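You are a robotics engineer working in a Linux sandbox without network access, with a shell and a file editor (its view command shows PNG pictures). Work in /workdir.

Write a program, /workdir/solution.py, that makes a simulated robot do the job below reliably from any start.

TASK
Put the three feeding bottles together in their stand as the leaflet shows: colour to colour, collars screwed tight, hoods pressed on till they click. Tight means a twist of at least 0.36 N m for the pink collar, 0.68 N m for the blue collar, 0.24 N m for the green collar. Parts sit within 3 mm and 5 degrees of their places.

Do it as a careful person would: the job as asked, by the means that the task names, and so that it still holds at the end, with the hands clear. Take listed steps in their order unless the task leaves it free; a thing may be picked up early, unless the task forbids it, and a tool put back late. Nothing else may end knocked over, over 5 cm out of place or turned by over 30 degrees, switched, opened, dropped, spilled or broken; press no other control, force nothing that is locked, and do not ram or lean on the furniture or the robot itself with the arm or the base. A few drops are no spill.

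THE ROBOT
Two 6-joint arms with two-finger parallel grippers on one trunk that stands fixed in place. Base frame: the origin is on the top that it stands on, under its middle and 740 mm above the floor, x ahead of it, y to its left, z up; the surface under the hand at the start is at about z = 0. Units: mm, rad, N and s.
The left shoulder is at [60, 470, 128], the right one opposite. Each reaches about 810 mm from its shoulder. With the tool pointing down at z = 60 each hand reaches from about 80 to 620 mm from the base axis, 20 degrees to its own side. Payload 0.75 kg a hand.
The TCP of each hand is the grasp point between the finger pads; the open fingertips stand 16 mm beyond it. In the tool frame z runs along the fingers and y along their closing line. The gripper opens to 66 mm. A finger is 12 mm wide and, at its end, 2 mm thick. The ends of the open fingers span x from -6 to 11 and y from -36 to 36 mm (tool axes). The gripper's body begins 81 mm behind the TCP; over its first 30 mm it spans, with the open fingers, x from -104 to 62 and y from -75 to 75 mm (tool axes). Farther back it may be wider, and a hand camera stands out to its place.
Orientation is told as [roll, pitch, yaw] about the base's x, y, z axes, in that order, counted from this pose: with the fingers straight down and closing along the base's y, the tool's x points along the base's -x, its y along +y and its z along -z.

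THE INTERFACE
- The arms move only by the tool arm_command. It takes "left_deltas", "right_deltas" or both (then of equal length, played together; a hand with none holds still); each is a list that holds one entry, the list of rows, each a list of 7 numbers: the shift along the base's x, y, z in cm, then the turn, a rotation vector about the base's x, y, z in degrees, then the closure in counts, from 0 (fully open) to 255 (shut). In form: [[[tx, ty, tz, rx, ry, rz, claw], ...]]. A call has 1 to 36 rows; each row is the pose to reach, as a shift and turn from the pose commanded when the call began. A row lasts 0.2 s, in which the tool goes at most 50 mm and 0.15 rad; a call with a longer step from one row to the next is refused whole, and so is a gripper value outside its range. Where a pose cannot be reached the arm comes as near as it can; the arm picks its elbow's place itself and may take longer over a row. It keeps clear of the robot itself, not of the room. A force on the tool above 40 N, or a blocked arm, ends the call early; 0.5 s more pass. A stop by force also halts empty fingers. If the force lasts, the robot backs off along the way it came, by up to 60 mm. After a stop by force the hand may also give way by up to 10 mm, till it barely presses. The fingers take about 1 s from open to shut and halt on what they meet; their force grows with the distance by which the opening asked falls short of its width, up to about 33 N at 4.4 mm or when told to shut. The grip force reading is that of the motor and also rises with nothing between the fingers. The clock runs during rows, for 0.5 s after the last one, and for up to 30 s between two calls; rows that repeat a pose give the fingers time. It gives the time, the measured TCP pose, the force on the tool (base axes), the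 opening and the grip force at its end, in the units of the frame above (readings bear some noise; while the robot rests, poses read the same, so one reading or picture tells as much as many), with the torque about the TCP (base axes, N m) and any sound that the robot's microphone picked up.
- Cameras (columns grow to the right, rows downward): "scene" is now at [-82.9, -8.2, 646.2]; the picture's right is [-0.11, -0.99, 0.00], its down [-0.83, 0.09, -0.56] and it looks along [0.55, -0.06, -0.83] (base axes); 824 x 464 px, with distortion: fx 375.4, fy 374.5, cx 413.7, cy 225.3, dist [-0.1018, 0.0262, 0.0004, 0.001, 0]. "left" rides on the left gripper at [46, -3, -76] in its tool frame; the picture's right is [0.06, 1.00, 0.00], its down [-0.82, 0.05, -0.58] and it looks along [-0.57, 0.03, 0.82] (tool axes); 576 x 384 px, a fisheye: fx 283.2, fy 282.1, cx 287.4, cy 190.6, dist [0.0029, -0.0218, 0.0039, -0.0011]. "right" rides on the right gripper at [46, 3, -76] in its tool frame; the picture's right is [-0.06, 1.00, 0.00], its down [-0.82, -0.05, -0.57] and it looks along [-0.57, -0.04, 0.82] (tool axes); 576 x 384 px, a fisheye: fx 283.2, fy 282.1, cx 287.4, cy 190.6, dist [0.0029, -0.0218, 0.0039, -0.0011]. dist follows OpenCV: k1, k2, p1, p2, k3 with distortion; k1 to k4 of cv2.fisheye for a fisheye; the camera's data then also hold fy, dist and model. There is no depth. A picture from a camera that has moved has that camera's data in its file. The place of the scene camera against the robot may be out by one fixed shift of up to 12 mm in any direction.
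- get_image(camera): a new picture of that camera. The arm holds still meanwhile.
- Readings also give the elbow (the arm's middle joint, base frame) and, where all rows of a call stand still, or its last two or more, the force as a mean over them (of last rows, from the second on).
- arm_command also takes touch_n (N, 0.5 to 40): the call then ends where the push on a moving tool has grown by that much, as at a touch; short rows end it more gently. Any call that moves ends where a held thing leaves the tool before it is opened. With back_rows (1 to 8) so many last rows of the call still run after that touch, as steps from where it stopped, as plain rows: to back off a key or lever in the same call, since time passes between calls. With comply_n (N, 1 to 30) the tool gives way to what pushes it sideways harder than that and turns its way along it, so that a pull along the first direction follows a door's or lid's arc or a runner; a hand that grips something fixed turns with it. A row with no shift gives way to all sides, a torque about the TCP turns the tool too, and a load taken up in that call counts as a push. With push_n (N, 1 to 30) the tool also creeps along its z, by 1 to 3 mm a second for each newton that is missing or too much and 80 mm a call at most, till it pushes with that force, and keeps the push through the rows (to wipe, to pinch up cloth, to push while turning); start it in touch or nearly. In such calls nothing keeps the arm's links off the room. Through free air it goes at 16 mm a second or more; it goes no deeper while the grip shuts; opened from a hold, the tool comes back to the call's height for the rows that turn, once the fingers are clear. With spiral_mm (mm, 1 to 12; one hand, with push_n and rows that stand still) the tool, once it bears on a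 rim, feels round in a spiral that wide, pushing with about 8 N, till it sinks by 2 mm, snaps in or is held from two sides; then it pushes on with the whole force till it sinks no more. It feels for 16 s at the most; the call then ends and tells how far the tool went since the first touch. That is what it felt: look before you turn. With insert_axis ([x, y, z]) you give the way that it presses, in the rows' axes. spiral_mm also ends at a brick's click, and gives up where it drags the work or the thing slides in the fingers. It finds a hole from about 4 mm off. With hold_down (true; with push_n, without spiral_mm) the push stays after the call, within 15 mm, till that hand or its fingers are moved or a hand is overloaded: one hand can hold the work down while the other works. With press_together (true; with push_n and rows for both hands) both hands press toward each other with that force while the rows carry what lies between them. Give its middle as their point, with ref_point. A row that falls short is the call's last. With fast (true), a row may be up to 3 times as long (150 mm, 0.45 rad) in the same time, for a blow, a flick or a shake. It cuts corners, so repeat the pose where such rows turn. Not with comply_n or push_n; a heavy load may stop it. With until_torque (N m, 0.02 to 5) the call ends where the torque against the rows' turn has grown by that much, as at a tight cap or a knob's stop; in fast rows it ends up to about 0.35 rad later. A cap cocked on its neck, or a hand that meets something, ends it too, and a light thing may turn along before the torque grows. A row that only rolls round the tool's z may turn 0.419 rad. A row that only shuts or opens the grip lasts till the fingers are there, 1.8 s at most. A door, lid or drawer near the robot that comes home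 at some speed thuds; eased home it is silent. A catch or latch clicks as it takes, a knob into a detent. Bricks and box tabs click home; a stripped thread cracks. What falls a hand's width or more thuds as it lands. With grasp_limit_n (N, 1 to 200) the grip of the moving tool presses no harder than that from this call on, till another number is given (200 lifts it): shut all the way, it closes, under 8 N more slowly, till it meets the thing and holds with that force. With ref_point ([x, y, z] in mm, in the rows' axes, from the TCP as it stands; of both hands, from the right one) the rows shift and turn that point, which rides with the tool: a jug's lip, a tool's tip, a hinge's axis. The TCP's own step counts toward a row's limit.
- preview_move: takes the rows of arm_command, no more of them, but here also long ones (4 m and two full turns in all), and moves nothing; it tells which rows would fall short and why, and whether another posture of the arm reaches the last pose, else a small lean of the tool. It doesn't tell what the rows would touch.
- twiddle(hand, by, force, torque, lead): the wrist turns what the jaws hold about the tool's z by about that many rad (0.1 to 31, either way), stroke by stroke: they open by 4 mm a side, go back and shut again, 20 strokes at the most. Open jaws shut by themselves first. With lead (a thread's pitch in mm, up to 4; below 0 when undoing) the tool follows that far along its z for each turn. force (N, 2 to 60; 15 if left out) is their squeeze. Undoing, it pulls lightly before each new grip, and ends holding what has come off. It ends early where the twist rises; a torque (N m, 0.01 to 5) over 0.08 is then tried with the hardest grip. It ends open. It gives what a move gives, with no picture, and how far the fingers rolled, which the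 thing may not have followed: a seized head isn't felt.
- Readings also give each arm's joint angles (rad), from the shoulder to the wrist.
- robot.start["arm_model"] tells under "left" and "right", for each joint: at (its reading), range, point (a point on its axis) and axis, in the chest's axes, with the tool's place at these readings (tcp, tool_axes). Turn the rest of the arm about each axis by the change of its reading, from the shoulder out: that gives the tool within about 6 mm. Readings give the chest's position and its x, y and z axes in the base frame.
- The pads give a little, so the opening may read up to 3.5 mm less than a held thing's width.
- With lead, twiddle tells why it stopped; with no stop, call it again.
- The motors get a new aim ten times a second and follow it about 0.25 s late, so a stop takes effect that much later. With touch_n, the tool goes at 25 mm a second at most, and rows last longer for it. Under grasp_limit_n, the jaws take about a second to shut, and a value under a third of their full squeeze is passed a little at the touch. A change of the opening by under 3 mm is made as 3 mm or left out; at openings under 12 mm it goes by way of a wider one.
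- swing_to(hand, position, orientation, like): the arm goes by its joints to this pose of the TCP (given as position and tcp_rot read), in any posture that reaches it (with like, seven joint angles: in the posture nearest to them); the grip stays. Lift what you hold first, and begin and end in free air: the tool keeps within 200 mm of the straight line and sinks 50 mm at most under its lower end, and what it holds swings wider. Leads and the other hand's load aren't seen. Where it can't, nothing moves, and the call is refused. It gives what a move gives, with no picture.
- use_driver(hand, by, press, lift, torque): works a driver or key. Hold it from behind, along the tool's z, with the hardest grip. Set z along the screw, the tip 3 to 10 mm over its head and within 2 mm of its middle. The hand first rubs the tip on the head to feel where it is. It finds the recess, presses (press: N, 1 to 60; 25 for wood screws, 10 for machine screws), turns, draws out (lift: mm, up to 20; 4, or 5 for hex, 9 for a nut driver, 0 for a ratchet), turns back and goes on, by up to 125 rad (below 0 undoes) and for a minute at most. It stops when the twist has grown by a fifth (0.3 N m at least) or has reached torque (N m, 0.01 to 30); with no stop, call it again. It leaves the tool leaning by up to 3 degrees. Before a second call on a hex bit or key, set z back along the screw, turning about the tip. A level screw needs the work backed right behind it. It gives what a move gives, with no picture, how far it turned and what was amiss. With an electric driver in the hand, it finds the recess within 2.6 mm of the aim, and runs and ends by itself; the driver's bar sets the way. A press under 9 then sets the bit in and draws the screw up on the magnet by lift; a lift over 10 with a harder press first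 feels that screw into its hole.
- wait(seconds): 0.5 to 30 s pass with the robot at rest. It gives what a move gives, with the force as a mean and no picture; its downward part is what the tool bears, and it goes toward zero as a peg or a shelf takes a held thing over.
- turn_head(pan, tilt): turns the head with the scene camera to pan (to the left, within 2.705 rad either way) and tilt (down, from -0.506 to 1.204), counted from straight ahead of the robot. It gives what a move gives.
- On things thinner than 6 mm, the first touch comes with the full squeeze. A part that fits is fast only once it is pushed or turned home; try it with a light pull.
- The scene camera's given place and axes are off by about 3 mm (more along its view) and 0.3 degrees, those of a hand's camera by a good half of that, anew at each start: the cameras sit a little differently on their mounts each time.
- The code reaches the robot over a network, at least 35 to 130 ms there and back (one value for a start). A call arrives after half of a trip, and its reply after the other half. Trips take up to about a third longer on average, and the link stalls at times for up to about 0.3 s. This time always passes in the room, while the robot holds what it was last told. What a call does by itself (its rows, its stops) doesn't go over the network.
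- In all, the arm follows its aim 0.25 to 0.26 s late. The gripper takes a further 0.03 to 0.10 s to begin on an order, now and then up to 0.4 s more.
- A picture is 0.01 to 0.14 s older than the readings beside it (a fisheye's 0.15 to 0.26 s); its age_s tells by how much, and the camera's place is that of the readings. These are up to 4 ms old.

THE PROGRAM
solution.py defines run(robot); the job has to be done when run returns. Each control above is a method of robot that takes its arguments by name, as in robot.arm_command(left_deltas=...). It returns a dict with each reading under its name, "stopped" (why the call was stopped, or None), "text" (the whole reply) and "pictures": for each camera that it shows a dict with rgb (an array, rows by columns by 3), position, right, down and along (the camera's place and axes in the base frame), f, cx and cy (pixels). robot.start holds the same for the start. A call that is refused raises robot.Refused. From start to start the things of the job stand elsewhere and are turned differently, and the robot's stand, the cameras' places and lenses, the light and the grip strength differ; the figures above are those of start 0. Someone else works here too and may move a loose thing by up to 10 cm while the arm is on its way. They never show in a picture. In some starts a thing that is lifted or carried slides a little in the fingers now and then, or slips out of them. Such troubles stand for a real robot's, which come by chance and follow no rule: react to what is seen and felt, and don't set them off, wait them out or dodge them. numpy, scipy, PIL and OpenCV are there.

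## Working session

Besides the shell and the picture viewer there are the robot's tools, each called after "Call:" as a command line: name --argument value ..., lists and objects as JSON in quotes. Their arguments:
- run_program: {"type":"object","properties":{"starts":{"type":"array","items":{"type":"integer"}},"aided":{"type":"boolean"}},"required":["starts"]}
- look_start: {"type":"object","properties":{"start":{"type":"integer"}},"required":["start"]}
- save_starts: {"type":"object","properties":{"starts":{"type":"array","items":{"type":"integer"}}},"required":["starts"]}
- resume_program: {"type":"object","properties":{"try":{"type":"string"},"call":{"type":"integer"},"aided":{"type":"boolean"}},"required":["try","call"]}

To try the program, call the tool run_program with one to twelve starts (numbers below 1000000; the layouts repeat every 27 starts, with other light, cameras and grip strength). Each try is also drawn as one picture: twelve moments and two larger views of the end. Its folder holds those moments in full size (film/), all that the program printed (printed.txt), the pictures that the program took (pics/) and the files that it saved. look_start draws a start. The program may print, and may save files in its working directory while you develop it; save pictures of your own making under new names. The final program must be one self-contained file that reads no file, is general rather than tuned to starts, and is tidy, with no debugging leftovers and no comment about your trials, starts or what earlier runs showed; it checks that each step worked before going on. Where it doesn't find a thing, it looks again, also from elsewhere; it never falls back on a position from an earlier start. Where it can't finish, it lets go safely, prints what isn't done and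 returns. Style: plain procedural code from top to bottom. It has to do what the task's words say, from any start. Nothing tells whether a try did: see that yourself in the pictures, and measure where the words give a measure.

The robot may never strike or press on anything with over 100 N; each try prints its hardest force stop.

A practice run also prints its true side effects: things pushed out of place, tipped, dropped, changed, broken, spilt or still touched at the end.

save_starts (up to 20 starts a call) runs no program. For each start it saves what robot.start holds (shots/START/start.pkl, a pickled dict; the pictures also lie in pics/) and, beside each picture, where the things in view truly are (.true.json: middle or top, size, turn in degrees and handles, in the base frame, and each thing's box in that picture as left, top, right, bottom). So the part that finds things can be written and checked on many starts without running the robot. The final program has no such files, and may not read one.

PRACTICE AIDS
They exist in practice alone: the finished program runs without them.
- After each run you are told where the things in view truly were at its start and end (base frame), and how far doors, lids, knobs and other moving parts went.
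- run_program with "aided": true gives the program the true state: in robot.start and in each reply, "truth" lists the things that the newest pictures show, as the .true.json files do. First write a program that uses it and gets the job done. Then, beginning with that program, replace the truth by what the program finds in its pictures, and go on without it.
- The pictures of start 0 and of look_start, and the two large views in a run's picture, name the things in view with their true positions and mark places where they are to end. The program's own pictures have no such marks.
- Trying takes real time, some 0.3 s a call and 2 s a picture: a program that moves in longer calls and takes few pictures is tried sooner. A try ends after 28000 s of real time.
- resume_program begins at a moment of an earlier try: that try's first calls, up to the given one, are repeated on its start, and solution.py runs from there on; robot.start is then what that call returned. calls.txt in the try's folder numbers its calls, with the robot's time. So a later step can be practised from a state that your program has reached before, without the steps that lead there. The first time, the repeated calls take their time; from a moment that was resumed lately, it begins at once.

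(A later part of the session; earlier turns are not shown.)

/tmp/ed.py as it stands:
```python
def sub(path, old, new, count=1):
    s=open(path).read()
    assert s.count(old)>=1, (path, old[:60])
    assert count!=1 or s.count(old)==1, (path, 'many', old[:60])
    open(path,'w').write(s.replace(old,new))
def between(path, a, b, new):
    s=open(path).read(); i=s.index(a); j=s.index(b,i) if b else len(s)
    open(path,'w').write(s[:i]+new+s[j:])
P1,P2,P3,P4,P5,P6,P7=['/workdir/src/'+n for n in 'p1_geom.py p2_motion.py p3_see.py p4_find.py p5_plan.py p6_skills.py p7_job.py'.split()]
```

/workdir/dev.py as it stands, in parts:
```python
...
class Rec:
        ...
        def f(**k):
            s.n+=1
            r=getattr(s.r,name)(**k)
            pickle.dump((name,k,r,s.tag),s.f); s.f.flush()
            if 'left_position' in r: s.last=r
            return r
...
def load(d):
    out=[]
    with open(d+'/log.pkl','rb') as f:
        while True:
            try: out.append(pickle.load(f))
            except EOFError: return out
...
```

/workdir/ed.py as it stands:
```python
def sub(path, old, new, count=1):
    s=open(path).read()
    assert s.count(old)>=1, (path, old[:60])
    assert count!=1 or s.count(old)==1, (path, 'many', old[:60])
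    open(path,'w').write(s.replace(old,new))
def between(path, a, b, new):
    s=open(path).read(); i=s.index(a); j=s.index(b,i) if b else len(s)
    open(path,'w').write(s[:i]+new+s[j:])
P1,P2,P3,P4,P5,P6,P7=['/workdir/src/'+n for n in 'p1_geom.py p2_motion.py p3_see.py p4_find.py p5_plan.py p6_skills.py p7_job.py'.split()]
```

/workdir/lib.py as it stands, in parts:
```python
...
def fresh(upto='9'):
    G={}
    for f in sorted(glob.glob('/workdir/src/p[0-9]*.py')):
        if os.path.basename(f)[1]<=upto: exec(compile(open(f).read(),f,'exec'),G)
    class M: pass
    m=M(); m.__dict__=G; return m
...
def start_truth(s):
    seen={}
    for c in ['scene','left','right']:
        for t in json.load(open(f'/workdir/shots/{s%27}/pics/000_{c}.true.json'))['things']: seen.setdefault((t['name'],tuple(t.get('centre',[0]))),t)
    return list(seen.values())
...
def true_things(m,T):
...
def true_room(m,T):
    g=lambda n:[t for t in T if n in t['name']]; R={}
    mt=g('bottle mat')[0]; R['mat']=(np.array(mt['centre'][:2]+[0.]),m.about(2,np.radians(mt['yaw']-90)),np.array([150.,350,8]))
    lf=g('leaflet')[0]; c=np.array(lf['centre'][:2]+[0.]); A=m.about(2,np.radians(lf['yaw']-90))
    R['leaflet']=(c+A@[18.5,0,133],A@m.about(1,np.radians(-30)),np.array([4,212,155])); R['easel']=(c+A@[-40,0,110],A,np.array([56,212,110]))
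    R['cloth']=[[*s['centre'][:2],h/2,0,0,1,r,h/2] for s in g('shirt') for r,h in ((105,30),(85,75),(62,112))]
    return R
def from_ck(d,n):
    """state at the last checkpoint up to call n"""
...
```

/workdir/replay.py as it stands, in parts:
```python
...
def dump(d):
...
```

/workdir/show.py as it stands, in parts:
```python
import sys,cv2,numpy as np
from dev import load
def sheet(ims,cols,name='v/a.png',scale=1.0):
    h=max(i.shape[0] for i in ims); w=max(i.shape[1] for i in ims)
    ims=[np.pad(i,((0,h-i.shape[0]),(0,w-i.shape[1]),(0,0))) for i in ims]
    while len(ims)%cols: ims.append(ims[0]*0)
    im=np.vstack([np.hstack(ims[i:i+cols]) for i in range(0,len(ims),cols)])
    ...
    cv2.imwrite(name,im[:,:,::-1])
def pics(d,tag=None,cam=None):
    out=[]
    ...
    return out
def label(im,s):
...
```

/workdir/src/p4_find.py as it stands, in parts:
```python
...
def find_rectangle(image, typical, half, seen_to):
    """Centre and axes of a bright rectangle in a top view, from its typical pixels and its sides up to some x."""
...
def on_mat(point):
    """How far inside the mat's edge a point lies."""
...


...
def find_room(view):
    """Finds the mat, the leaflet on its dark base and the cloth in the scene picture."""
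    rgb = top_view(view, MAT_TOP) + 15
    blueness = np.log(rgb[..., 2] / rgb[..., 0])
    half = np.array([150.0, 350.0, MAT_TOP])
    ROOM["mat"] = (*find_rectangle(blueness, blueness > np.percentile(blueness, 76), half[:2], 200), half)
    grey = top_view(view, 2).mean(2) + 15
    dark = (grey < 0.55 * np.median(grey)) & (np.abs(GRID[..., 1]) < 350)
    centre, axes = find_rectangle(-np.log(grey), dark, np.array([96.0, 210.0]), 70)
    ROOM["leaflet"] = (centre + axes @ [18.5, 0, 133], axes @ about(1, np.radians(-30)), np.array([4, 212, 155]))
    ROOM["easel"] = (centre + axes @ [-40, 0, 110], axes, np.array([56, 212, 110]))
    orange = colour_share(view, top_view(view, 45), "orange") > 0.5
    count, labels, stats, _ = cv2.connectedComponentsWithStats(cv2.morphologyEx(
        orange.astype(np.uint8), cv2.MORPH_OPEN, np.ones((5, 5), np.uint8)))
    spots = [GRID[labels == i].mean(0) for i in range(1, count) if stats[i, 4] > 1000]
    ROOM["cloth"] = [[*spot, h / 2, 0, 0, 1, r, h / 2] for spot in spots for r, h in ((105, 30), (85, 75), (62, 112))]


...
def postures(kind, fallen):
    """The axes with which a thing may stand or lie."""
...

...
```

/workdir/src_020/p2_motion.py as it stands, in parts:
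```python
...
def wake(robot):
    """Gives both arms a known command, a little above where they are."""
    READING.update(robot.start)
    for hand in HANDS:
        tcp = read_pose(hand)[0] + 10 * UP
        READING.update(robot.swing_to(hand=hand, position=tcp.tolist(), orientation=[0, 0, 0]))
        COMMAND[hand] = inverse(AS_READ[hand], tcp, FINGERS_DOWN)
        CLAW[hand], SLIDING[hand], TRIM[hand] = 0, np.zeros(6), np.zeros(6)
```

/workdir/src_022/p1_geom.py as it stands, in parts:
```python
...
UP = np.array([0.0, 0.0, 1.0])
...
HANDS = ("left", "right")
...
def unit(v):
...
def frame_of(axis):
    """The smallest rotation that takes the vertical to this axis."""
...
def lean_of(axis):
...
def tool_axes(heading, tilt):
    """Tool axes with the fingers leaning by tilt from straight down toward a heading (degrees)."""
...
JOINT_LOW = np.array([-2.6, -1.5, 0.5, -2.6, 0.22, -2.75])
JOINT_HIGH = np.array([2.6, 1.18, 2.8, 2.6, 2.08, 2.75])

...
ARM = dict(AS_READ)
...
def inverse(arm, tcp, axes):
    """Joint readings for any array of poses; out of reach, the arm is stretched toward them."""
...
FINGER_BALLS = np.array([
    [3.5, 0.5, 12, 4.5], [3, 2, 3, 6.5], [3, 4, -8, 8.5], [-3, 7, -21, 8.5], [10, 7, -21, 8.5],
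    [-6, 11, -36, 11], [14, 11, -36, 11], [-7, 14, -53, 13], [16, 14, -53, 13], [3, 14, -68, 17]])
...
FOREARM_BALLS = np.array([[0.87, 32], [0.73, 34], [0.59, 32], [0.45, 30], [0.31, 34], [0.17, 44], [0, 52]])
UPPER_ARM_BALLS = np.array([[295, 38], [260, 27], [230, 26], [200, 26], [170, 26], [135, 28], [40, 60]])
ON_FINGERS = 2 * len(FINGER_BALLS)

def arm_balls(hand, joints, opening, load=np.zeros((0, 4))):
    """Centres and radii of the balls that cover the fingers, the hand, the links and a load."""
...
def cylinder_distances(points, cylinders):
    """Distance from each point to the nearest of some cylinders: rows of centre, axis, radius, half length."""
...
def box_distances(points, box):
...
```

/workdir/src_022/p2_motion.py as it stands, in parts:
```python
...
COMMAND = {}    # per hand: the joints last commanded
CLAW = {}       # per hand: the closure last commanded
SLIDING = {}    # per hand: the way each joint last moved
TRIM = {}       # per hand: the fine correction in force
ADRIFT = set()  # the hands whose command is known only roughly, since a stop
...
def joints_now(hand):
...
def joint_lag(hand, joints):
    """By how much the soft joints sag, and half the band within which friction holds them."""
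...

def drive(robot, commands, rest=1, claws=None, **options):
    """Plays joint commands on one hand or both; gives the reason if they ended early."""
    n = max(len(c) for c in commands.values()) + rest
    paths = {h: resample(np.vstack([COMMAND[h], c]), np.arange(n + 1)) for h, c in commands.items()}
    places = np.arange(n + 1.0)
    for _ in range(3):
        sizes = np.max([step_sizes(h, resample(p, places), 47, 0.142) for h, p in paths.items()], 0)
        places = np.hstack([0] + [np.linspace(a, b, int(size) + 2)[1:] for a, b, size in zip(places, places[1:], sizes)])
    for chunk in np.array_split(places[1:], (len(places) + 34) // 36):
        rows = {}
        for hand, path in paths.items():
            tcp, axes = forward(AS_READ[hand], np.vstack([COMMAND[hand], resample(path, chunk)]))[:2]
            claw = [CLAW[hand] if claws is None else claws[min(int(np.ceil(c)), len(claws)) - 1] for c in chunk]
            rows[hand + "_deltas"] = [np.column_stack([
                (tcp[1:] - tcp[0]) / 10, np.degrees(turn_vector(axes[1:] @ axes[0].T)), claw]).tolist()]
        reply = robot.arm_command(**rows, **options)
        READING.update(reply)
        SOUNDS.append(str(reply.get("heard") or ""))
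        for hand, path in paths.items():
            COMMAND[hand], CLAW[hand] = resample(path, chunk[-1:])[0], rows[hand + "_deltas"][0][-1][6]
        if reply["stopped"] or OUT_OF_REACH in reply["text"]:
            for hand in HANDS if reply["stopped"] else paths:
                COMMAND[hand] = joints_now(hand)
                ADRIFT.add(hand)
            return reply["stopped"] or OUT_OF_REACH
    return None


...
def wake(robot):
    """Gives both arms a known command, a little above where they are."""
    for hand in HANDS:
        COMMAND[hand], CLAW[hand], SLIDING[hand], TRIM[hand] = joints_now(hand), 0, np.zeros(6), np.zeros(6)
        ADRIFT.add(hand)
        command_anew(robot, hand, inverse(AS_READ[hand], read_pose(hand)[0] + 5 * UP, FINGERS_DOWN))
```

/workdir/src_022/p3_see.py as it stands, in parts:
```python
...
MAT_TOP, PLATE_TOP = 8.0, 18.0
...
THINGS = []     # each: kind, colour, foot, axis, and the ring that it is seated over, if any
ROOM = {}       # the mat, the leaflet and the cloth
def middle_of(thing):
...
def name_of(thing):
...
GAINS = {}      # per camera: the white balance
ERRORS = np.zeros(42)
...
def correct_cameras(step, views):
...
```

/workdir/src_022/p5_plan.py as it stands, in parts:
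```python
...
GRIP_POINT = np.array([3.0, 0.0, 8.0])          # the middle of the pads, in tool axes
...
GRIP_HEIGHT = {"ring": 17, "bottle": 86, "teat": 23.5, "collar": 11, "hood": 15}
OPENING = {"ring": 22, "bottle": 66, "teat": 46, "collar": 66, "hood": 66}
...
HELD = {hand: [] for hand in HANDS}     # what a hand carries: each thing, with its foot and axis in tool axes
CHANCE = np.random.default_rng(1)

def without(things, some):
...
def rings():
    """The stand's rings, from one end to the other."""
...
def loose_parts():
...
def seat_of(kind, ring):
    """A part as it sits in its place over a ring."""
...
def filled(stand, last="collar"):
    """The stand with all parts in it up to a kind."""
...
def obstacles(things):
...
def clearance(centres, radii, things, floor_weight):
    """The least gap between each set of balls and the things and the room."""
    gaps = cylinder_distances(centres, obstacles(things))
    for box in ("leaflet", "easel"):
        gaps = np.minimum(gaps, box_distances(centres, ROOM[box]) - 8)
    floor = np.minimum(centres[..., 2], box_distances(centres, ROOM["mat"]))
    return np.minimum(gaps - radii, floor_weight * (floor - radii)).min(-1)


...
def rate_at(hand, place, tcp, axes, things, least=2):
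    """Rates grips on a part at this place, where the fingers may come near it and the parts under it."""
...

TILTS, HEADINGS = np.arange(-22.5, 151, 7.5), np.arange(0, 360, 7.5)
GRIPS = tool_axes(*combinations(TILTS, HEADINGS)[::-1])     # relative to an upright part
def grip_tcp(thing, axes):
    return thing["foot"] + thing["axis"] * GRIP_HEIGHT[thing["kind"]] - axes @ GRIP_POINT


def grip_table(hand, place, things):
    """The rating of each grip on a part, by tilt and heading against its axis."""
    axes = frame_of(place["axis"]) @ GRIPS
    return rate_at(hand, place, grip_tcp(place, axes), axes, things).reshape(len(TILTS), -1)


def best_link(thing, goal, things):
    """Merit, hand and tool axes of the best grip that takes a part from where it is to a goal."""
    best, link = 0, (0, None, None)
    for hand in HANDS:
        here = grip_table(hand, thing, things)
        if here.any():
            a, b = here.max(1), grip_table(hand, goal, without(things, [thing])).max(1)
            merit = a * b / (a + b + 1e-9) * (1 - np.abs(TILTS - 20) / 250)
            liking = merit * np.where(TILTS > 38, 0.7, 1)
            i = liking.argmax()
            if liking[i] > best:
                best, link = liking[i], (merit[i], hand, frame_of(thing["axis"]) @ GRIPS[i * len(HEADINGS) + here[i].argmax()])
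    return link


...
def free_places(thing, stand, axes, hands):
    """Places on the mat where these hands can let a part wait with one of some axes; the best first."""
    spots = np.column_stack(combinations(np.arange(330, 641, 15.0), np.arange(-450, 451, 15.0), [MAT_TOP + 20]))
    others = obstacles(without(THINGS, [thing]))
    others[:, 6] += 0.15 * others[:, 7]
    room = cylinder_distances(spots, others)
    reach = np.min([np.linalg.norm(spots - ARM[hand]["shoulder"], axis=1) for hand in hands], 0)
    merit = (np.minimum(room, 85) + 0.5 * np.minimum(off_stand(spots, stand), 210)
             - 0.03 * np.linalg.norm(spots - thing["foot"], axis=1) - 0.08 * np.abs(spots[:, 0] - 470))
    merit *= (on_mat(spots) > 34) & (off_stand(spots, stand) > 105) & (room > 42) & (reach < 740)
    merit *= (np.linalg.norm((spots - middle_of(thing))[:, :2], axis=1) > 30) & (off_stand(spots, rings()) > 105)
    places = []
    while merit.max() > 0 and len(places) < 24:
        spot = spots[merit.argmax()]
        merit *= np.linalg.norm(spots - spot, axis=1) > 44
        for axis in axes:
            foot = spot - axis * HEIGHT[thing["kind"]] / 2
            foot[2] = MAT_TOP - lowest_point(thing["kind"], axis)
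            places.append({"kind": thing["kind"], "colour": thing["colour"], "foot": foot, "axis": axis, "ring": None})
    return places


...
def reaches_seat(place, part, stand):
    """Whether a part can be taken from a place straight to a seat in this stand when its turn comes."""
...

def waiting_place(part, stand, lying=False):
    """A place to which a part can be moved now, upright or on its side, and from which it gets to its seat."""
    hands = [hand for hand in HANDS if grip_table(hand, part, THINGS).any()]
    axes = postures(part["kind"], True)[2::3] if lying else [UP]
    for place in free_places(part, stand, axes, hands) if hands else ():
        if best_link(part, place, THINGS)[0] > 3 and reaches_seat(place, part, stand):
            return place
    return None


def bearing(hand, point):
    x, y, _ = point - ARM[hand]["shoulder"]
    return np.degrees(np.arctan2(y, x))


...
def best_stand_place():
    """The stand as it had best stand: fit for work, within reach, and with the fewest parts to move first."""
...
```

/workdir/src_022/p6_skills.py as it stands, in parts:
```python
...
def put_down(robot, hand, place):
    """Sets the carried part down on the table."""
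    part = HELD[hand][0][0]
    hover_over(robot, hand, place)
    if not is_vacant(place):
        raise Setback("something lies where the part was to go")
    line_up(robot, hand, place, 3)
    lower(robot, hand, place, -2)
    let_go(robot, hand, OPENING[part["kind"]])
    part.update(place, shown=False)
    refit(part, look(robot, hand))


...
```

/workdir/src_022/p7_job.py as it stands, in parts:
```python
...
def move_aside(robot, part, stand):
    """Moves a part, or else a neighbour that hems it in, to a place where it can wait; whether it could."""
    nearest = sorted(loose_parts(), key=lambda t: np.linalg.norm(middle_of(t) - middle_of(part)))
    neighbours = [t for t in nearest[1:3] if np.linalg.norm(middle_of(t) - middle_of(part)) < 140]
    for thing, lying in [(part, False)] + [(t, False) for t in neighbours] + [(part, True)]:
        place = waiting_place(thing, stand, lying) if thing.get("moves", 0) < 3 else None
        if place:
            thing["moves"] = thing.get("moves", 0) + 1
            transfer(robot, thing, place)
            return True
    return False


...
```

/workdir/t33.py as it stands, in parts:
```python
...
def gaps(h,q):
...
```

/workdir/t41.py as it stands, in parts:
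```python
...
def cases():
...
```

```bash
cd /workdir && python3 - <<'E'
from ed import *
sub(P4,'''    ROOM["mat"] = (*find_rectangle(blueness, blueness > np.percentile(blueness, 76), half[:2], 200), half)''','''    matlike = 2 * blueness - np.log(rgb.mean(2))
    ROOM["mat"] = (*find_rectangle(matlike, blueness > np.percentile(blueness, 70), half[:2], 200), half)''')
sub(P4,'+ 0.008','+ 0.015')
E
OMP_NUM_THREADS=1 python3 t41.py | grep -v ^ck
```

```text
0 [-16.   -4.   -0.   -9.    0.2   0.6] 3 3
1 [-9.   4.   0.2 -9.   7.9 -0.2] 3 0
3 [ 2.  11.   1.2  5.  13.  -0. ] 3 0
6 [ 5.  -3.   1.  19.9 -4.4 -4.2] 3 3
7 [14.  11.   4.8  7.   3.9 -0.2] 3 3
11 [-7.  -1.   1.2 30.  -1.   3.2] 3 3
13 [-1.  16.   1.2  4.  13.1  0.2] 3 3
14 [ 5.   8.  -0.  70.7 18.6  5.2] 6 3
15 [-15.  -10.   -0.  -13.   -3.5  -1.4] 3 3
16 [-17.   -5.    1.2 -13.   -5.9   0.2] 3 3
21 [-19.   -1.   -0.  -14.   -4.9   0.4] 3 3
200 [-7.  -7.  -0.  -3.  -4.7  0.8] 3 0
203 [-13.   11.   -0.   32.2  11.8  -6.8] 3 3
204 [-9.  -4.   1.2 26.  -6.5 -1.4] 3 3
212 [ 5.  10.  -0.   7.  10.8 -0.6] 3 0
213 [-19.   -2.   -1.2   2.9  -1.7  -5.2] 3 3
217 [ -6.   -5.    0.2 -39.5  -1.    9.4] 3 3
219 [-16.   -1.    1.2   1.9  -3.5  -4.8] 3 3
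59 [-4.   1.  -0.   1.   0.2  0.2] [ 7.3  5.8  0.9 14.2  6.2  2.1] 2.305245928845163
```

```bash
cd /workdir && cat > t44.py <<'E'
from t41 import *
import re
ya=lambda A:np.degrees(np.arctan2(A[1,0],A[0,0])); C=cases()
for k in sys.argv[1:]:
    m=fresh('5'); m.GAINS['scene']=np.ones(3,np.float32)
    exec(open('src_022/p4_find.py').read() if k=='old' else open('src/p4_find.py').read().replace('2 * blueness',k+' * blueness'),m.__dict__); E=[]
    for n,v,R in C:
        m.find_room(v); E.append(np.r_[(m.ROOM['mat'][0]-R['mat'][0])[:2],ya(m.ROOM['mat'][1])-ya(R['mat'][1]),(m.ROOM['leaflet'][0]-R['leaflet'][0])[:2],ya(m.ROOM['easel'][1])-ya(R['easel'][1])])
    E=np.array(E); print(k,'mat bad',[(c[0],e[:3].round()) for c,e in zip(C,E) if np.any(np.abs(e[:3])>[20,16,2])],'rms yaw %.1f'%np.sqrt(np.mean(E[:,2]**2)))
    print(E[-12:].T)
E
(OMP_NUM_THREADS=1 python3 t44.py old 4 > /tmp/a.txt &  OMP_NUM_THREADS=1 python3 t44.py 7 > /tmp/b.txt; wait); cat /tmp/a.txt /tmp/b.txt
```

```text
old mat bad [('205', array([-62., -17.,   8.])), ('r51', array([50.,  4., -0.]))] rms yaw 1.2
[[  2.   -4.    1.   -1.   -4.   -1.   -1.   -1.    0.  -10.   50.   -2. ]
 [  1.    2.   -5.    2.    1.    5.    2.   -1.    0.    1.    4.   -4. ]
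 [ -0.   -0.   -0.   -0.   -0.   -0.   -0.   -0.    0.8  -0.   -0.   -0.2]
 [  1.   -3.   -1.   -1.   -1.    0.   -1.    1.    1.  -11.   -9.   -3. ]
 [  2.1   1.3   0.1  -0.1   2.   -1.5   3.3   1.1  -0.1   2.2  12.6   1.1]
 [  0.4   0.8   0.2  -0.4  -0.    1.6   1.    0.4  -0.2   0.6   2.    0.2]]
4 mat bad [('7', array([14.,  8.,  5.]))] rms yaw 0.9
[[ -1.   -4.   -2.   -4.   -4.   -4.   -4.   -1.   -3.  -13.   -7.   -5. ]
 [  1.    2.   -8.    2.    1.    5.    2.    2.    0.    1.    4.   -4. ]
 [ -0.   -0.   -0.   -0.   -0.   -0.   -0.   -0.    0.8  -0.   -0.   -0.2]
 [  1.   -3.   -1.   -1.   -4.    0.   -1.    1.    1.  -11.   -9.   -3. ]
 [  2.1   1.3  -2.9  -0.1   2.   -1.5   3.3   1.1  -0.1   2.2   9.3  -1.9]
 [  0.4   0.8   0.2  -0.4  -0.    1.6   1.    0.4  -0.2   0.6   0.8   0.2]]
7 mat bad [] rms yaw 0.7
[[ -1.   -4.   -2.   -1.   -4.   -4.   -4.   -1.   -3.  -13.   -7.   -5. ]
 [  1.    2.   -8.    2.    1.    5.    2.    2.    0.    1.    4.   -4. ]
 [ -0.   -0.   -0.   -0.   -0.   -0.   -0.   -0.    0.8  -0.   -0.   -0.2]
 [  1.   -3.   -1.   -1.   -4.    0.   -1.    1.    1.  -11.   -9.   -3. ]
 [  2.1   1.3  -2.9  -0.1   2.   -1.5   3.3   1.1  -0.1   2.2   9.3  -1.9]
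 [  0.4   0.8   0.2  -0.4  -0.    1.6   1.    0.4  -0.2   0.6   0.8   0.2]]
```

```bash
cd /workdir && sed -i 's/matlike = 2 \* blueness/matlike = 7 * blueness/' src/p4_find.py && cat > t45.py <<'E'
from lib import *
m=fresh('5')
# farthest parts in all layouts, with their best grip rating
rows=[]
for s in range(27):
    T=start_truth(s); m.THINGS[:]=true_things(m,T); m.ROOM.update(true_room(m,T))
    for t in m.loose_parts():
        d=min(np.linalg.norm((m.middle_of(t)-m.ARM[h]['shoulder'])[:2]) for h in m.HANDS)
        if d>700:
            tb=np.array([m.grip_table(h,t,m.THINGS) for h in m.HANDS]); rows.append((round(d),s,m.name_of(t),m.middle_of(t).round(),round(m.lean_of(t['axis'])),round(tb.max()),(tb>0).sum(),m.TILTS[tb.max((0,2))>0]))
for r in sorted(rows,key=lambda r:-r[0])[:26]: print(*r)
print(m.np.array([[j['range'] for j in pickle.load(open('shots/0/start.pkl','rb'))['arm_model']['left']['joints']]]).round(3).tolist())
E
python3 t45.py; grep -n "pink collar" runs/022_start52/out.txt | head -8 | cut -c1-220
```

```text
759 23 latex teat [670. -19.  26.] 18 23 4 [67.5 75. ]
757 0 latex teat [665. -15.  27.] 27 18 3 [75.  82.5 90. ]
755 8 green collar [673. -30.  17.] 11 8 1 [67.5]
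755 9 green bottle [657.   8.  71.] 0 27 29 [60.  67.5 75.  82.5 90. ]
753 11 green collar [670.  28.  16.] 10 17 4 [60.  67.5]
752 19 pink collar [650.  -4.  20.] 0 19 8 [52.5 60. ]
748 25 pink collar [683.  56.  16.] 9 23 5 [60.  67.5]
742 16 latex teat [647.  16.  31.] 0 25 16 [52.5 60.  67.5]
739 22 green collar [634.  -5.  20.] 0 19 10 [52.5 60. ]
734 9 green collar [682. -80.  16.] 10 23 9 [60.  67.5]
734 21 latex teat [637.  17.  31.] 0 17 12 [45.  52.5 60.  67.5]
731 10 pink collar [635. -18.  20.] 0 19 13 [45.  52.5 60. ]
731 15 green collar [655. -45.  20.] 0 18 4 [52.5]
730 13 pink collar [619.   0.  20.] 0 20 16 [45.  52.5 60. ]
729 24 latex teat [670. -70.  26.] 18 26 14 [60.  67.5 75.  82.5]
728 7 pink collar [675.  81.  16.] 9 22 7 [52.5 60.  67.5]
727 17 pink collar [655.  53.  19.] 17 24 13 [60.  67.5 75. ]
726 2 latex teat [666. -71.  27.] 24 27 16 [67.5 75.  82.5]
725 1 green collar [659. -62.  20.] 0 20 9 [45.  52.5 60. ]
725 16 green collar [661. -65.  17.] 13 24 12 [52.5 60.  67.5]
723 20 latex teat [649. -51.  31.] 0 28 25 [45.  52.5 60.  67.5]
719 12 pink collar [622.  21.  20.] 0 21 22 [45.  52.5 60. ]
718 13 green collar [665. -83.  17.] 12 0 0 []
715 14 pink collar [621. -26.  20.] 0 22 26 [45.  52.5 60. ]
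712 5 pink collar [ 669. -102.   16.] 11 14 2 [52.5 60. ]
712 26 green hood [673. 107.  29.] 11 28 22 [52.5 60.  67.5]
7:            <pink collar [684.3  47.9   4.5] 9°> err [ 3.0 -8.2 -0.1] true z 16 tilt 9 yaw -81
22:  32    33  move_aside  <pink collar [684.3  47.9   4.5] 9°> <green ring [378.3 -20.2  18.0] 1°> <blue ring [462.0 -35.0  18.0] 0°> <pink ring [545.7 -49.8  18.0] 1°>
28:  51    81  move_aside  <pink collar [684.3  47.9   4.5] 9°> <green ring [378.6 -25.2  18.6] 0°> <blue ring [462.9 -36.6  18.6] 1°> <pink ring [547.3 -46.7  18.5] 1°>
210: 200   283  move_aside  <pink collar [684.3  47.9   4.5] 9°> <green ring [379.9 -25.4  18.5] 1°> <blue ring [464.3 -36.8  18.1] 1°> <pink ring [548.6 -46.8  17.6] 0°>
235: 231   315  move_aside  <pink collar [684.3  47.9   4.5] 9°> <green ring [378.0 -25.2  18.9] 1°> <blue ring [462.3 -37.1  18.6] 1°> <pink ring [546.6 -47.6  18.2] 1°>
375: 398   536  move_aside  <pink collar [684.3  47.9   4.5] 9°> <green ring [377.4 -23.7  18.4] 1°> <blue ring [461.6 -36.0  17.8] 1°> <pink ring [545.8 -47.0  17.1] 1°>
376: 398   536  move_aside  <pink collar [684.3  47.9   4.5] 9°> <green ring [377.4 -23.7  18.4] 1°> <blue ring [461.6 -36.0  17.8] 1°> <pink ring [545.8 -47.0  17.1] 1°>Traceback (most recent call last):
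  File "/workdir/t45.py", line 12, in <module>
    print(m.np.array([[j['range'] for j in pickle.load(open('shots/0/start.pkl','rb'))['arm_model']['left']['joints']]]).round(3).tolist())
                                           ~~~~~~~~~~~~~~~~~~~~~~~~~~~~~~~~~~~~~~~~~~~~~~~~~~~~~~~~~~~~~~~~^^^^^^^^^^
KeyError: 'joints'
```

```bash
cd /workdir && cat > t46.py <<'E'
from lib import *
m=fresh('5'); np.set_printoptions(precision=2,suppress=True,linewidth=200)
print([np.round(j['range'],3).tolist() for j in pickle.load(open('shots/0/start.pkl','rb'))['arm_model']['left'] ] if 0 else str(pickle.load(open('shots/0/start.pkl','rb'))['arm_model']['left'])[:900])
for s,name in((8,'green collar'),(5,'pink collar'),(0,'latex teat'),(15,'green collar')):
    T=start_truth(s); m.THINGS[:]=true_things(m,T); m.ROOM.update(true_room(m,T))
    t=max([t for t in m.THINGS if m.name_of(t)==name],key=lambda t:min(np.linalg.norm((m.middle_of(t)-m.ARM[h]['shoulder'])[:2]) for h in m.HANDS))
    h=min(m.HANDS,key=lambda h:np.linalg.norm((m.middle_of(t)-m.ARM[h]['shoulder'])[:2])); print(s,name,h,t['foot'],t['axis'])
    for tilt in range(44,80,4):
        b=m.bearing(h,t['foot']); axes=m.frame_of(t['axis'])@m.tool_axes(b+np.zeros(1),tilt); tcp=m.grip_tcp(t,axes); q=m.inverse(m.ARM[h],tcp,axes)
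        c,r=m.arm_balls(h,q,m.OPENING[t['kind']]); fl=np.minimum(c[...,2],m.box_distances(c,m.ROOM['mat']))-r
        g=m.cylinder_distances(c,m.obstacles(m.without(m.THINGS,[t])))-r
        print('  ',tilt,'q',q[0,1:5],'floor finger %.1f body %.1f(#%d) things %.1f(#%d)'%(fl[0,:20].min(),fl[0,20:].min(),fl[0,20:].argmin(),g.min(),g.argmin()))
E
python3 t46.py
```

```text
{'at': [0.88174, 0.16371, 0.0, 1.29887, 0.00052, 1.7003, 0.8772], 'range': [[-3.05433, 3.05433], [-1.81514, 1.22173], [0.0, 0.0], [0.03491, 3.10669], [-3.05433, 3.05433], [-1.8326, 2.19911], [-3.05433, 3.05433]], 'point': [[60.0, 470.0, -48.0], [60.0, 470.0, 0.0], [60.0, 470.0, 0.0], [128.5, 386.9, 286.3], [254.9, 233.4, 307.9], [318.1, 156.7, 318.7], [316.6, 158.4, 214.0]], 'axis': [[0.0, 0.0, -1.0], [0.7718, 0.6358, 0.0], [0.0, 0.0, 0.0], [0.7718, 0.6358, 0.0], [-0.6321, 0.7673, -0.108], [0.7719, 0.6358, -0.0004], [0.0139, -0.0162, 0.9998]], 'slides': [False, False, False, False, False, False, False], 'tcp': [315.4, 159.9, 119.0], 'tool_axes': [[-0.9999, 0.0037, 0.0132], [0.0039, 0.9999, 0.0161], [-0.0131, 0.0162, -0.9998]]}
8 green collar right [670.81 -29.96   5.71] [ 0.19 -0.    0.98]
   44 q [1.28 0.21 0.12 1.05] floor finger 1.1 body 38.7(#5) things 23.9(#37)
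   48 q [1.29 0.21 0.12 0.96] floor finger 2.7 body 33.8(#5) things 23.1(#37)
   52 q [1.3  0.21 0.13 0.88] floor finger 3.9 body 28.3(#5) things 22.4(#37)
   56 q [1.27 0.3  0.13 0.75] floor finger 4.8 body 22.3(#5) things 25.1(#32)
   60 q [1.15 0.58 0.17 0.52] floor finger 5.0 body 15.4(#5) things 25.0(#32)
   64 q [1.1  0.71 0.22 0.37] floor finger 5.2 body 8.4(#5) things 23.1(#32)
   68 q [1.08 0.81 0.31 0.23] floor finger 5.4 body 1.4(#5) things 21.7(#32)
   72 q [1.06 0.88 0.58 0.11] floor finger 4.2 body -5.8(#5) things 21.3(#32)
   76 q [1.06 0.94 2.07 0.06] floor finger 1.2 body -12.9(#5) things 19.9(#32)
5 pink collar right [ 666.81 -102.      4.71] [0.19 0.   0.98]
   44 q [1.13 0.49 0.12 0.92] floor finger 2.9 body 41.9(#5) things 11.3(#25)
   48 q [1.04 0.7  0.13 0.73] floor finger 3.0 body 35.6(#5) things 4.2(#25)
   52 q [0.98 0.84 0.16 0.58] floor finger 3.2 body 29.1(#5) things -2.8(#25)
   56 q [0.95 0.95 0.19 0.44] floor finger 3.5 body 22.3(#5) things -9.7(#25)
   60 q [0.92 1.03 0.25 0.31] floor finger 3.7 body 15.5(#5) things -16.5(#25)
   64 q [0.91 1.11 0.38 0.19] floor finger 3.9 body 8.5(#5) things -17.0(#25)
   68 q [0.9  1.17 0.87 0.08] floor finger 4.2 body 1.4(#5) things -17.0(#25)
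   72 q [0.9  1.22 2.46 0.09] floor finger 2.8 body -5.7(#5) things -17.0(#25)
   76 q [0.9  1.26 2.89 0.19] floor finger -0.4 body -12.9(#5) things -17.0(#25)
0 latex teat right [654.56 -15.     6.51] [0.45 0.   0.89]
   44 q [1.24 0.21 0.28 1.31] floor finger -5.4 body 59.4(#5) things 20.5(#34)
   48 q [1.25 0.21 0.28 1.23] floor finger -3.2 body 56.3(#5) things 18.0(#34)
   52 q [1.26 0.21 0.28 1.16] floor finger -1.1 body 52.7(#5) things 14.9(#34)
   56 q [1.27 0.21 0.28 1.08] floor finger 0.8 body 48.8(#5) things 10.9(#34)
   60 q [1.28 0.21 0.27 1.  ] floor finger 3.6 body 44.3(#5) things 6.3(#34)
   64 q [1.29 0.21 0.27 0.91] floor finger 12.0 body 39.4(#5) things 0.8(#34)
   68 q [1.3  0.21 0.27 0.83] floor finger 13.1 body 33.9(#5) things -5.4(#34)
   72 q [1.19 0.48 0.32 0.61] floor finger 13.6 body 27.6(#5) things 4.6(#33)
   76 q [1.12 0.65 0.39 0.44] floor finger 13.8 body 20.8(#5) things 5.8(#33)
15 green collar right [655.  -45.    8.5] [0. 0. 1.]
   44 q [ 1.08  0.65 -0.    0.65] floor finger 3.8 body 30.8(#5) things 27.4(#18)
   48 q [1.03 0.79 0.   0.49] floor finger 4.0 body 24.0(#5) things 25.0(#18)
   52 q [ 0.99  0.89 -0.    0.35] floor finger 4.1 body 17.1(#5) things 22.1(#20)
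   56 q [0.97 0.97 0.   0.22] floor finger 4.3 body 10.0(#5) things 19.3(#20)
   60 q [ 0.96  1.04 -0.    0.09] floor finger 4.6 body 2.9(#5) things 17.3(#20)
   64 q [ 0.96  1.09 -3.14  0.03] floor finger 4.8 body -4.3(#5) things 16.2(#20)
   68 q [0.96 1.13 3.14 0.14] floor finger 5.0 body -11.5(#5) things 12.9(#29)
   72 q [0.97 1.17 3.14 0.25] floor finger 3.6 body -18.6(#5) things 1.6(#29)
   76 q [0.99 1.19 3.14 0.36] floor finger 0.5 body -24.3(#5) things -9.3(#29)
```

```bash
cd /workdir && python3 - <<'E'
from ed import *
# ---- motion: the command after a stop
sub(P2,'''                COMMAND[hand] = joints_now(hand)
                ADRIFT.add(hand)
''','''                lose_command(hand)
''')
sub(P2,'''def drive(robot, commands''','''def lose_command(hand):
    """Notes that an arm has been told to stay where it is, which it does by a command that makes up for its sag."""
    joints = joints_now(hand)
    COMMAND[hand] = joints + joint_lag(hand, joints)[0]
    ADRIFT.add(hand)


def drive(robot, commands''')
sub(P2,'''        COMMAND[hand], CLAW[hand], SLIDING[hand], TRIM[hand] = joints_now(hand), 0, np.zeros(6), np.zeros(6)
        ADRIFT.add(hand)
''','''        CLAW[hand], SLIDING[hand], TRIM[hand] = 0, np.zeros(6), np.zeros(6)
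        lose_command(hand)
''')
# ---- planning: the arms' own bases, bottle grips, failed grips
sub(P5,'''CHANCE = np.random''','''PEDESTALS = np.array([[60, side * 470, 100, 0, 0, 1, 115, 100] for side in (1, -1)])
BAND_IN_VIEW = 12       # from this tilt of the grip on, the hand's camera shows a bottle's band
MISFIRES = []           # hand, TCP and tool axes of each grip that has come to nothing
CHANCE = np.random''')
sub(P5,'''    floor = np.minimum(centres[..., 2], box_distances(centres, ROOM["mat"]))
''','''    gaps[..., :-ON_LINKS] = np.minimum(gaps[..., :-ON_LINKS], cylinder_distances(centres[..., :-ON_LINKS, :], PEDESTALS))
    floor = np.minimum(centres[..., 2], box_distances(centres, ROOM["mat"]))
''')
sub(P1,'''ON_FINGERS = 2 * len(FINGER_BALLS)''','''ON_FINGERS, ON_LINKS = 2 * len(FINGER_BALLS), len(FOREARM_BALLS) + len(UPPER_ARM_BALLS)''')
sub(P5,'''    axes = frame_of(place["axis"]) @ GRIPS
    return rate_at(hand, place, grip_tcp(place, axes), axes, things).reshape(len(TILTS), -1)
''','''    axes = frame_of(place["axis"]) @ GRIPS
    tcp = grip_tcp(place, axes)
    merit = rate_at(hand, place, tcp, axes, things)
    for _, spot, turned in (misfire for misfire in MISFIRES if misfire[0] == hand):
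        unlike = np.sum((axes - turned) ** 2, (1, 2)) / 0.3 + np.sum((tcp - spot) ** 2, 1) / 400
        merit *= 1 - 0.5 * np.exp(-unlike)
    return merit.reshape(len(TILTS), -1)
''')
sub(P5,'''            merit = a * b / (a + b + 1e-9) * (1 - np.abs(TILTS - 20) / 250)
''','''            merit = a * b / (a + b + 1e-9) * (1 - np.abs(TILTS - 20) / 250)
            if thing["kind"] == "bottle" and goal["ring"]:
                merit *= TILTS > BAND_IN_VIEW
''')
E
cat > t47.py <<'E'
from lib import *
# planning for every layout with the stand at its best place; then with perturbed arms and parts
def prepared(s):
    f=f'/tmp/stand{s}.pkl'; m=fresh('5'); T=start_truth(s); m.THINGS[:]=true_things(m,T); m.ROOM.update(true_room(m,T))
    if not os.path.exists(f): pickle.dump(m.best_stand_place(),open(f,'wb'))
    return m,pickle.load(open(f,'rb'))
if __name__=='__main__':
  for s in map(int,sys.argv[1:]):
    m,st=prepared(s); g=np.random.default_rng(s); T0=[dict(t) for t in m.THINGS]; bad={}
    if st is None: print(s,'NO PLACE'); continue
    for k in range(4):
        m.ERRORS[:]=0; m.correct_cameras(g.normal(size=42)*m.ERROR_SPREAD*0.8,[]); sh=np.append(g.normal(0,3,2),0)
        m.THINGS[:]=[dict(t,foot=t['foot']+sh) for t in T0]
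        for t in m.loose_parts():
            d=min(np.linalg.norm((m.middle_of(t)-m.ARM[h]['shoulder'])[:2]) for h in m.HANDS)
            if (d>690 or t['kind']=='bottle') and not m.reaches_seat(t,t,st):
                grips=sum((m.grip_table(h,t,m.THINGS)>0).sum() for h in m.HANDS)
                ok=[bool(m.waiting_place(t,st,*a)) for a in ([()]+[(x,) for x in m.__dict__.get('WAYS',[0,True])[1:]])]
                if not ok[0]: bad.setdefault('%s %d'%(m.name_of(t),d),[]).append('%d:%s'%(grips,''.join(str(int(o)) for o in ok)))
    print(s,bad,flush=True)
E
(OMP_NUM_THREADS=1 python3 t47.py $(seq 0 2 26) > /tmp/a.txt 2>&1 &  OMP_NUM_THREADS=1 python3 t47.py $(seq 1 2 26) > /tmp/b.txt 2>&1; wait); sort -n /tmp/a.txt /tmp/b.txt
```

```text
0 {}
1 {}
2 {}
3 {}
4 {'pink collar 705': ['25:01'], 'pink collar 708': ['23:01']}
5 {}
6 {}
7 {}
8 {}
9 {}
10 {}
11 {}
12 {}
13 {}
14 {}
15 {}
16 {}
17 {}
18 {}
19 {}
20 {}
21 {}
22 {}
23 {'latex teat 762': ['2:01', '2:01'], 'latex teat 766': ['1:01'], 'latex teat 759': ['3:01']}
24 {}
25 {'pink collar 752': ['3:01'], 'pink collar 749': ['5:01']}
26 {}
```

```bash
cd /workdir && python3 - <<'E'
from ed import *
between(P5,'def waiting_place','def bearing','''def settled(place):
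    """Where a part ends that is let go at a place: one that leans a little on the mat drops upright."""
    if lean_of(place["axis"]) > 20 or on_mat(place["foot"]) < 28:
        return place
    return dict(place, foot=np.append(place["foot"][:2], MAT_TOP), axis=UP)


def waiting_place(part, stand, lying=False):
    """A place to which a part can be moved now, upright or on its side, and from which it gets to its seat."""
    hands = [hand for hand in HANDS if grip_table(hand, part, THINGS).any()]
    leaning = [unit(UP + lean * unit((part["foot"] - ARM[hand]["shoulder"]) * [1, 1, 0])) for hand in hands for lean in (0.15, 0.3)]
    for axes in [postures(part["kind"], True)[2::3]] if lying else [[UP], leaning][:2 - (part["kind"] == "bottle")]:
        for place in free_places(part, stand, axes, hands) if hands else ():
            if best_link(part, place, THINGS)[0] > 3 and reaches_seat(settled(place), part, stand):
                return place
    return None


''')
sub(P6,'''    part.update(place, shown=False)
    refit''','''    part.update(settled(place), shown=False)
    refit''')
E
cat > t48.py <<'E'
from lib import *
m=from_ck('runs/022_start52',60); t=[t for t in m.THINGS if m.name_of(t)=='pink collar'][0]
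for h in m.HANDS:
    tb=m.grip_table(h,t,m.THINGS); print(h,[(m.TILTS[i],m.HEADINGS[j],round(tb[i,j])) for i,j in zip(*np.nonzero(tb))], m.ARM[h]['shoulder'],np.degrees(m.ARM[h]['offset']))
print(m.waiting_place(t,m.rings()),m.waiting_place(t,m.rings(),True))
h='left'
for tilt in range(52,76,3):
    b=m.bearing(h,t['foot']); axes=m.frame_of(t['axis'])@m.tool_axes(b+np.zeros(1),tilt); tcp=m.grip_tcp(t,axes); q=m.inverse(m.ARM[h],tcp,axes)
    c,r=m.arm_balls(h,q,m.OPENING[t['kind']]); fl=np.minimum(c[...,2],m.box_distances(c,m.ROOM['mat']))-r
    g=m.cylinder_distances(c,m.obstacles(m.without(m.THINGS,[t])))-r
    print('  ',tilt,'q',q[0,1:5].round(2).tolist(),'floor finger %.1f body %.1f(#%d) things %.1f(#%d)'%(fl[0,:20].min(),fl[0,20:].min(),fl[0,20:].argmin(),g.min(),g.argmin()))
E
python3 t48.py
```

```text
ck 0051
left [] [ 53.  470.2 128.9] [ 1.8  0.6 -0.6 -4.2 -3.4 -1.8]
right [] [  63.6 -470.   127.9] [-0.  -0.8 -0.1 -1.9  2.4  1.5]
None None
   52 q [1.3, 0.22, 0.17, 0.9] floor finger 1.8 body 24.8(#5) things 46.7(#24)
   55 q [1.31, 0.22, 0.17, 0.84] floor finger 5.0 body 20.2(#5) things 45.0(#24)
   58 q [1.23, 0.42, 0.18, 0.67] floor finger 5.3 body 15.3(#5) things 42.6(#24)
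   61 q [1.16, 0.58, 0.2, 0.53] floor finger 5.5 body 10.0(#5) things 39.8(#24)
   64 q [1.13, 0.68, 0.23, 0.41] floor finger 5.6 body 4.7(#5) things 37.1(#24)
   67 q [1.1, 0.76, 0.28, 0.3] floor finger 5.8 body -0.6(#5) things 34.8(#24)
   70 q [1.09, 0.82, 0.39, 0.21] floor finger 5.9 body -6.0(#5) things 32.9(#24)
   73 q [1.08, 0.86, 0.79, 0.12] floor finger 3.9 body -11.3(#5) things 31.3(#24)
```

```bash
cd /workdir && python3 - <<'E'
from ed import *
sub(P1,'[2.6, 1.18, 2.8','[2.6, 1.195, 2.8')
sub(P5,'TILTS, HEADINGS = np.arange(-22.5, 151, 7.5), np.arange(0, 360, 7.5)','''TILTS = np.r_[-22.5:46:7.5, 50, 54, 57.5, 61, 64, 68, 75:151:7.5]     # finest where the arms reach farthest
HEADINGS = np.arange(0, 360, 7.5)''')
sub(P5,'''    return thing["foot"] + thing["axis"] * GRIP_HEIGHT[thing["kind"]] - axes @ GRIP_POINT
''','''    spot = GRIP_POINT + [0, 0, 4 * thing.get("by tips", False)]
    return thing["foot"] + thing["axis"] * GRIP_HEIGHT[thing["kind"]] - axes @ spot
''')
sub(P7,'''    nearest = sorted(loose_parts(), key=lambda t: np.linalg.norm(middle_of(t) - middle_of(part)))
''','''    part["by tips"] = not any(grip_table(hand, dict(part, **{"by tips": False}), THINGS).any() for hand in HANDS)
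    nearest = sorted(loose_parts(), key=lambda t: np.linalg.norm(middle_of(t) - middle_of(part)))
''')
E
sed -i 's/"by tips"/"far"/g; s/dict(part, \*\*{"far": False})/dict(part, far=False)/' src/p5_plan.py src/p7_job.py; grep -n '"far"' src/*; python3 t48.py | head -4 | cut -c1-400
```

```text
src/p5_plan.py:129:    spot = GRIP_POINT + [0, 0, 4 * thing.get("far", False)]
src/p7_job.py:87:    part["far"] = not any(grip_table(hand, dict(part, far=False), THINGS).any() for hand in HANDS)
ck 0051
left [(np.float64(64.0), np.float64(315.0), 14), (np.float64(64.0), np.float64(322.5), 18), (np.float64(64.0), np.float64(330.0), 19), (np.float64(64.0), np.float64(337.5), 22)] [ 53.  470.2 128.9] [ 1.8  0.6 -0.6 -4.2 -3.4 -1.8]
right [] [  63.6 -470.   127.9] [-0.  -0.8 -0.1 -1.9  2.4  1.5]
None {'kind': 'collar', 'colour': 'pink', 'foot': array([408.5, 225. ,  35.5]), 'axis': array([1., 0., 0.]), 'ring': None}
```

```bash
cd /workdir && cat > t49.py <<'E'
from lib import *
m=from_ck('runs/022_start52',60); t=[t for t in m.THINGS if m.name_of(t)=='pink collar'][0]; st=m.rings()
lean=[m.unit(m.UP+l*m.unit((t['foot']-m.ARM['left']['shoulder'])*[1,1,0])) for l in(0.15,0.3)]
for p in m.free_places(t,st,lean,['left']):
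    print(p['foot'],round(m.lean_of(p['axis'])),'%.1f'%m.best_link(t,p,m.THINGS)[0],m.TILTS[m.grip_table('left',p,m.without(m.THINGS,[t])).max(1)>0][-3:],m.reaches_seat(m.settled(p),t,st))
E
python3 t49.py | cut -c1-200
```

```text
ck 0051
[418.6 225.9  12. ] 9 9.3 [61. 64. 68.] False
[417.3 226.8  15.8] 17 10.2 [64. 68. 75.] False
[463.6 180.9  12. ] 9 9.9 [61. 64. 68.] False
[462.3 181.8  15.8] 17 10.1 [64. 68. 75.] False
[418.6 270.9  12. ] 9 9.1 [61. 64. 68.] False
[417.3 271.8  15.8] 17 10.2 [64. 68. 75.] False
[568.6 150.9  12. ] 9 9.9 [61. 64. 68.] False
[567.3 151.8  15.8] 17 10.2 [64. 68. 75.] False
[523.6 150.9  12. ] 9 9.5 [61. 64. 68.] False
[522.3 151.8  15.8] 17 10.2 [64. 68. 75.] False
[613.6 105.9  12. ] 9 9.9 [61. 64. 68.] False
[612.3 106.8  15.8] 17 10.3 [64. 68. 75.] False
[568.6 105.9  12. ] 9 9.8 [61. 64. 68.] False
[567.3 106.8  15.8] 17 10.3 [64. 68. 75.] False
[523.6 105.9  12. ] 9 9.9 [61. 64. 68.] False
[522.3 106.8  15.8] 17 10.2 [64. 68. 75.] False
[478.6 135.9  12. ] 9 9.9 [61. 64. 68.] False
[477.3 136.8  15.8] 17 10.2 [64. 68. 75.] False
[583.6 195.9  12. ] 9 9.3 [61. 64. 68.] False
[582.3 196.8  15.8] 17 9.0 [64. 68. 75.] False
[463.6 225.9  12. ] 9 9.6 [61. 64. 68.] False
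[462.3 226.8  15.8] 17 10.0 [64. 68. 75.] False
[613.6 150.9  12. ] 9 9.9 [61. 64. 68.] False
[612.3 151.8  15.8] 17 10.2 [64. 68. 75.] False
```

```bash
cd /workdir && cat > t49.py <<'E'
from lib import *
m=from_ck('runs/022_start52',60); t=[t for t in m.THINGS if m.name_of(t)=='pink collar'][0]; st=m.rings()
for r in st:
  for h in m.HANDS:
    tb=m.grip_table(h,m.seat_of('collar',r),m.filled(st)).max(1); print(r['colour'],r['foot'],h,[(float(a),round(b)) for a,b in zip(m.TILTS,tb) if b>0])
p=dict(t,foot=np.array([418.,226,8]),axis=m.UP)
for h in m.HANDS:
    tb=m.grip_table(h,p,m.without(m.THINGS,[t])).max(1); print(h,[(float(a),round(b)) for a,b in zip(m.TILTS,tb) if b>0])
E
python3 t49.py | cut -c1-330
```

```text
ck 0051
green [378.6 -25.2  18.6] left [(-22.5, 26), (22.5, 29), (30.0, 30), (37.5, 30), (45.0, 30), (50.0, 30), (54.0, 30), (57.5, 29), (61.0, 29), (64.0, 29), (68.0, 29), (75.0, 30), (82.5, 29), (90.0, 28), (97.5, 26), (105.0, 24)]
green [378.6 -25.2  18.6] right [(-22.5, 24), (-15.0, 29), (-7.5, 25), (7.5, 24), (15.0, 30), (22.5, 30), (30.0, 30), (37.5, 30), (45.0, 29), (50.0, 25), (54.0, 25), (57.5, 26), (61.0, 26), (64.0, 26), (68.0, 26), (75.0, 27), (82.5, 24), (90.0, 21), (97.5, 18), (105.0, 16)]
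blue [462.9 -36.6  18.6] left [(37.5, 21), (45.0, 19), (50.0, 23), (54.0, 24), (57.5, 25), (61.0, 25), (64.0, 25), (68.0, 25), (75.0, 26), (82.5, 26), (90.0, 26), (97.5, 26), (105.0, 24)]
blue [462.9 -36.6  18.6] right [(-22.5, 27), (22.5, 26), (30.0, 28), (37.5, 25), (45.0, 25), (50.0, 25), (54.0, 25), (57.5, 26), (61.0, 26), (64.0, 26), (68.0, 26), (75.0, 26), (82.5, 26), (90.0, 25), (97.5, 23), (105.0, 21)]
pink [547.3 -46.7  18.5] left [(68.0, 14), (75.0, 18), (82.5, 19), (90.0, 20), (97.5, 19), (105.0, 17)]
pink [547.3 -46.7  18.5] right [(37.5, 22), (45.0, 23), (50.0, 25), (54.0, 25), (57.5, 27), (61.0, 27), (64.0, 28), (68.0, 28), (75.0, 29), (82.5, 29), (90.0, 28), (97.5, 28), (105.0, 26)]
left [(-22.5, 22), (-15.0, 21), (-7.5, 20), (0.0, 20), (7.5, 20), (15.0, 20), (22.5, 21), (30.0, 21), (37.5, 22), (45.0, 22), (50.0, 23), (54.0, 24), (57.5, 19)]
right []
```

```bash
cd /workdir && python3 - <<'E'
from ed import *
sub(P5,'len(places) < 24:','len(places) < 24 * min(len(axes), 2):')
sub(P5,'''def waiting_place(part, stand, lying=False):
    """A place to which a part can be moved now, upright or on its side, and from which it gets to its seat."""
''','''def waiting_place(part, stand, lying=False, last_stop=True):
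    """A place to which a part can be moved now, upright or on its side; from the last stop it gets to its seat."""
''')
sub(P5,'''> 3 and reaches_seat(settled(place), part, stand):''','''> 3 and (not last_stop or reaches_seat(settled(place), part, stand)):''')
sub(P7,'''    for thing, lying in [(part, False)] + [(t, False) for t in neighbours] + [(part, True)]:
        place = waiting_place(thing, stand, lying) if thing.get("moves", 0) < 3 else None
''','''    nearer = [(part, False, False)] * (not part.get("moves"))
    for thing, *manner in [(part,)] + nearer + [(t,) for t in neighbours] + [(part, True)]:
        place = waiting_place(thing, stand, *manner) if thing.get("moves", 0) < 3 else None
''')
sub(P6,'''    part.update(settled(place), shown=False)''','''    part.update(settled(place), shown=False, far=False)''')
E
cat > t49.py <<'E'
from lib import *
m=from_ck('runs/022_start52',60); t=[t for t in m.THINGS if m.name_of(t)=='pink collar'][0]; st=m.rings()
def transfer(r,p,g): print('move',m.name_of(p),g); p.update(m.settled(g))
m.transfer=transfer
for i in range(3):
    t0=time.time()
    if m.reaches_seat(t,t,st): print('ok'); break
    print(m.move_aside(None,t,st),time.time()-t0)
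E
python3 t49.py | cut -c1-330
```

```text
ck 0051
move pink collar {'kind': 'collar', 'colour': 'pink', 'foot': array([420., 270.,   8.]), 'axis': array([0., 0., 1.]), 'ring': None}
True 4.537719011306763
move blue hood {'kind': 'hood', 'colour': 'blue', 'foot': array([495., 180.,   8.]), 'axis': array([0., 0., 1.]), 'ring': None}
True 7.801429033279419
move blue hood {'kind': 'hood', 'colour': 'blue', 'foot': array([525., 195.,   8.]), 'axis': array([0., 0., 1.]), 'ring': None}
True 5.952714681625366
```

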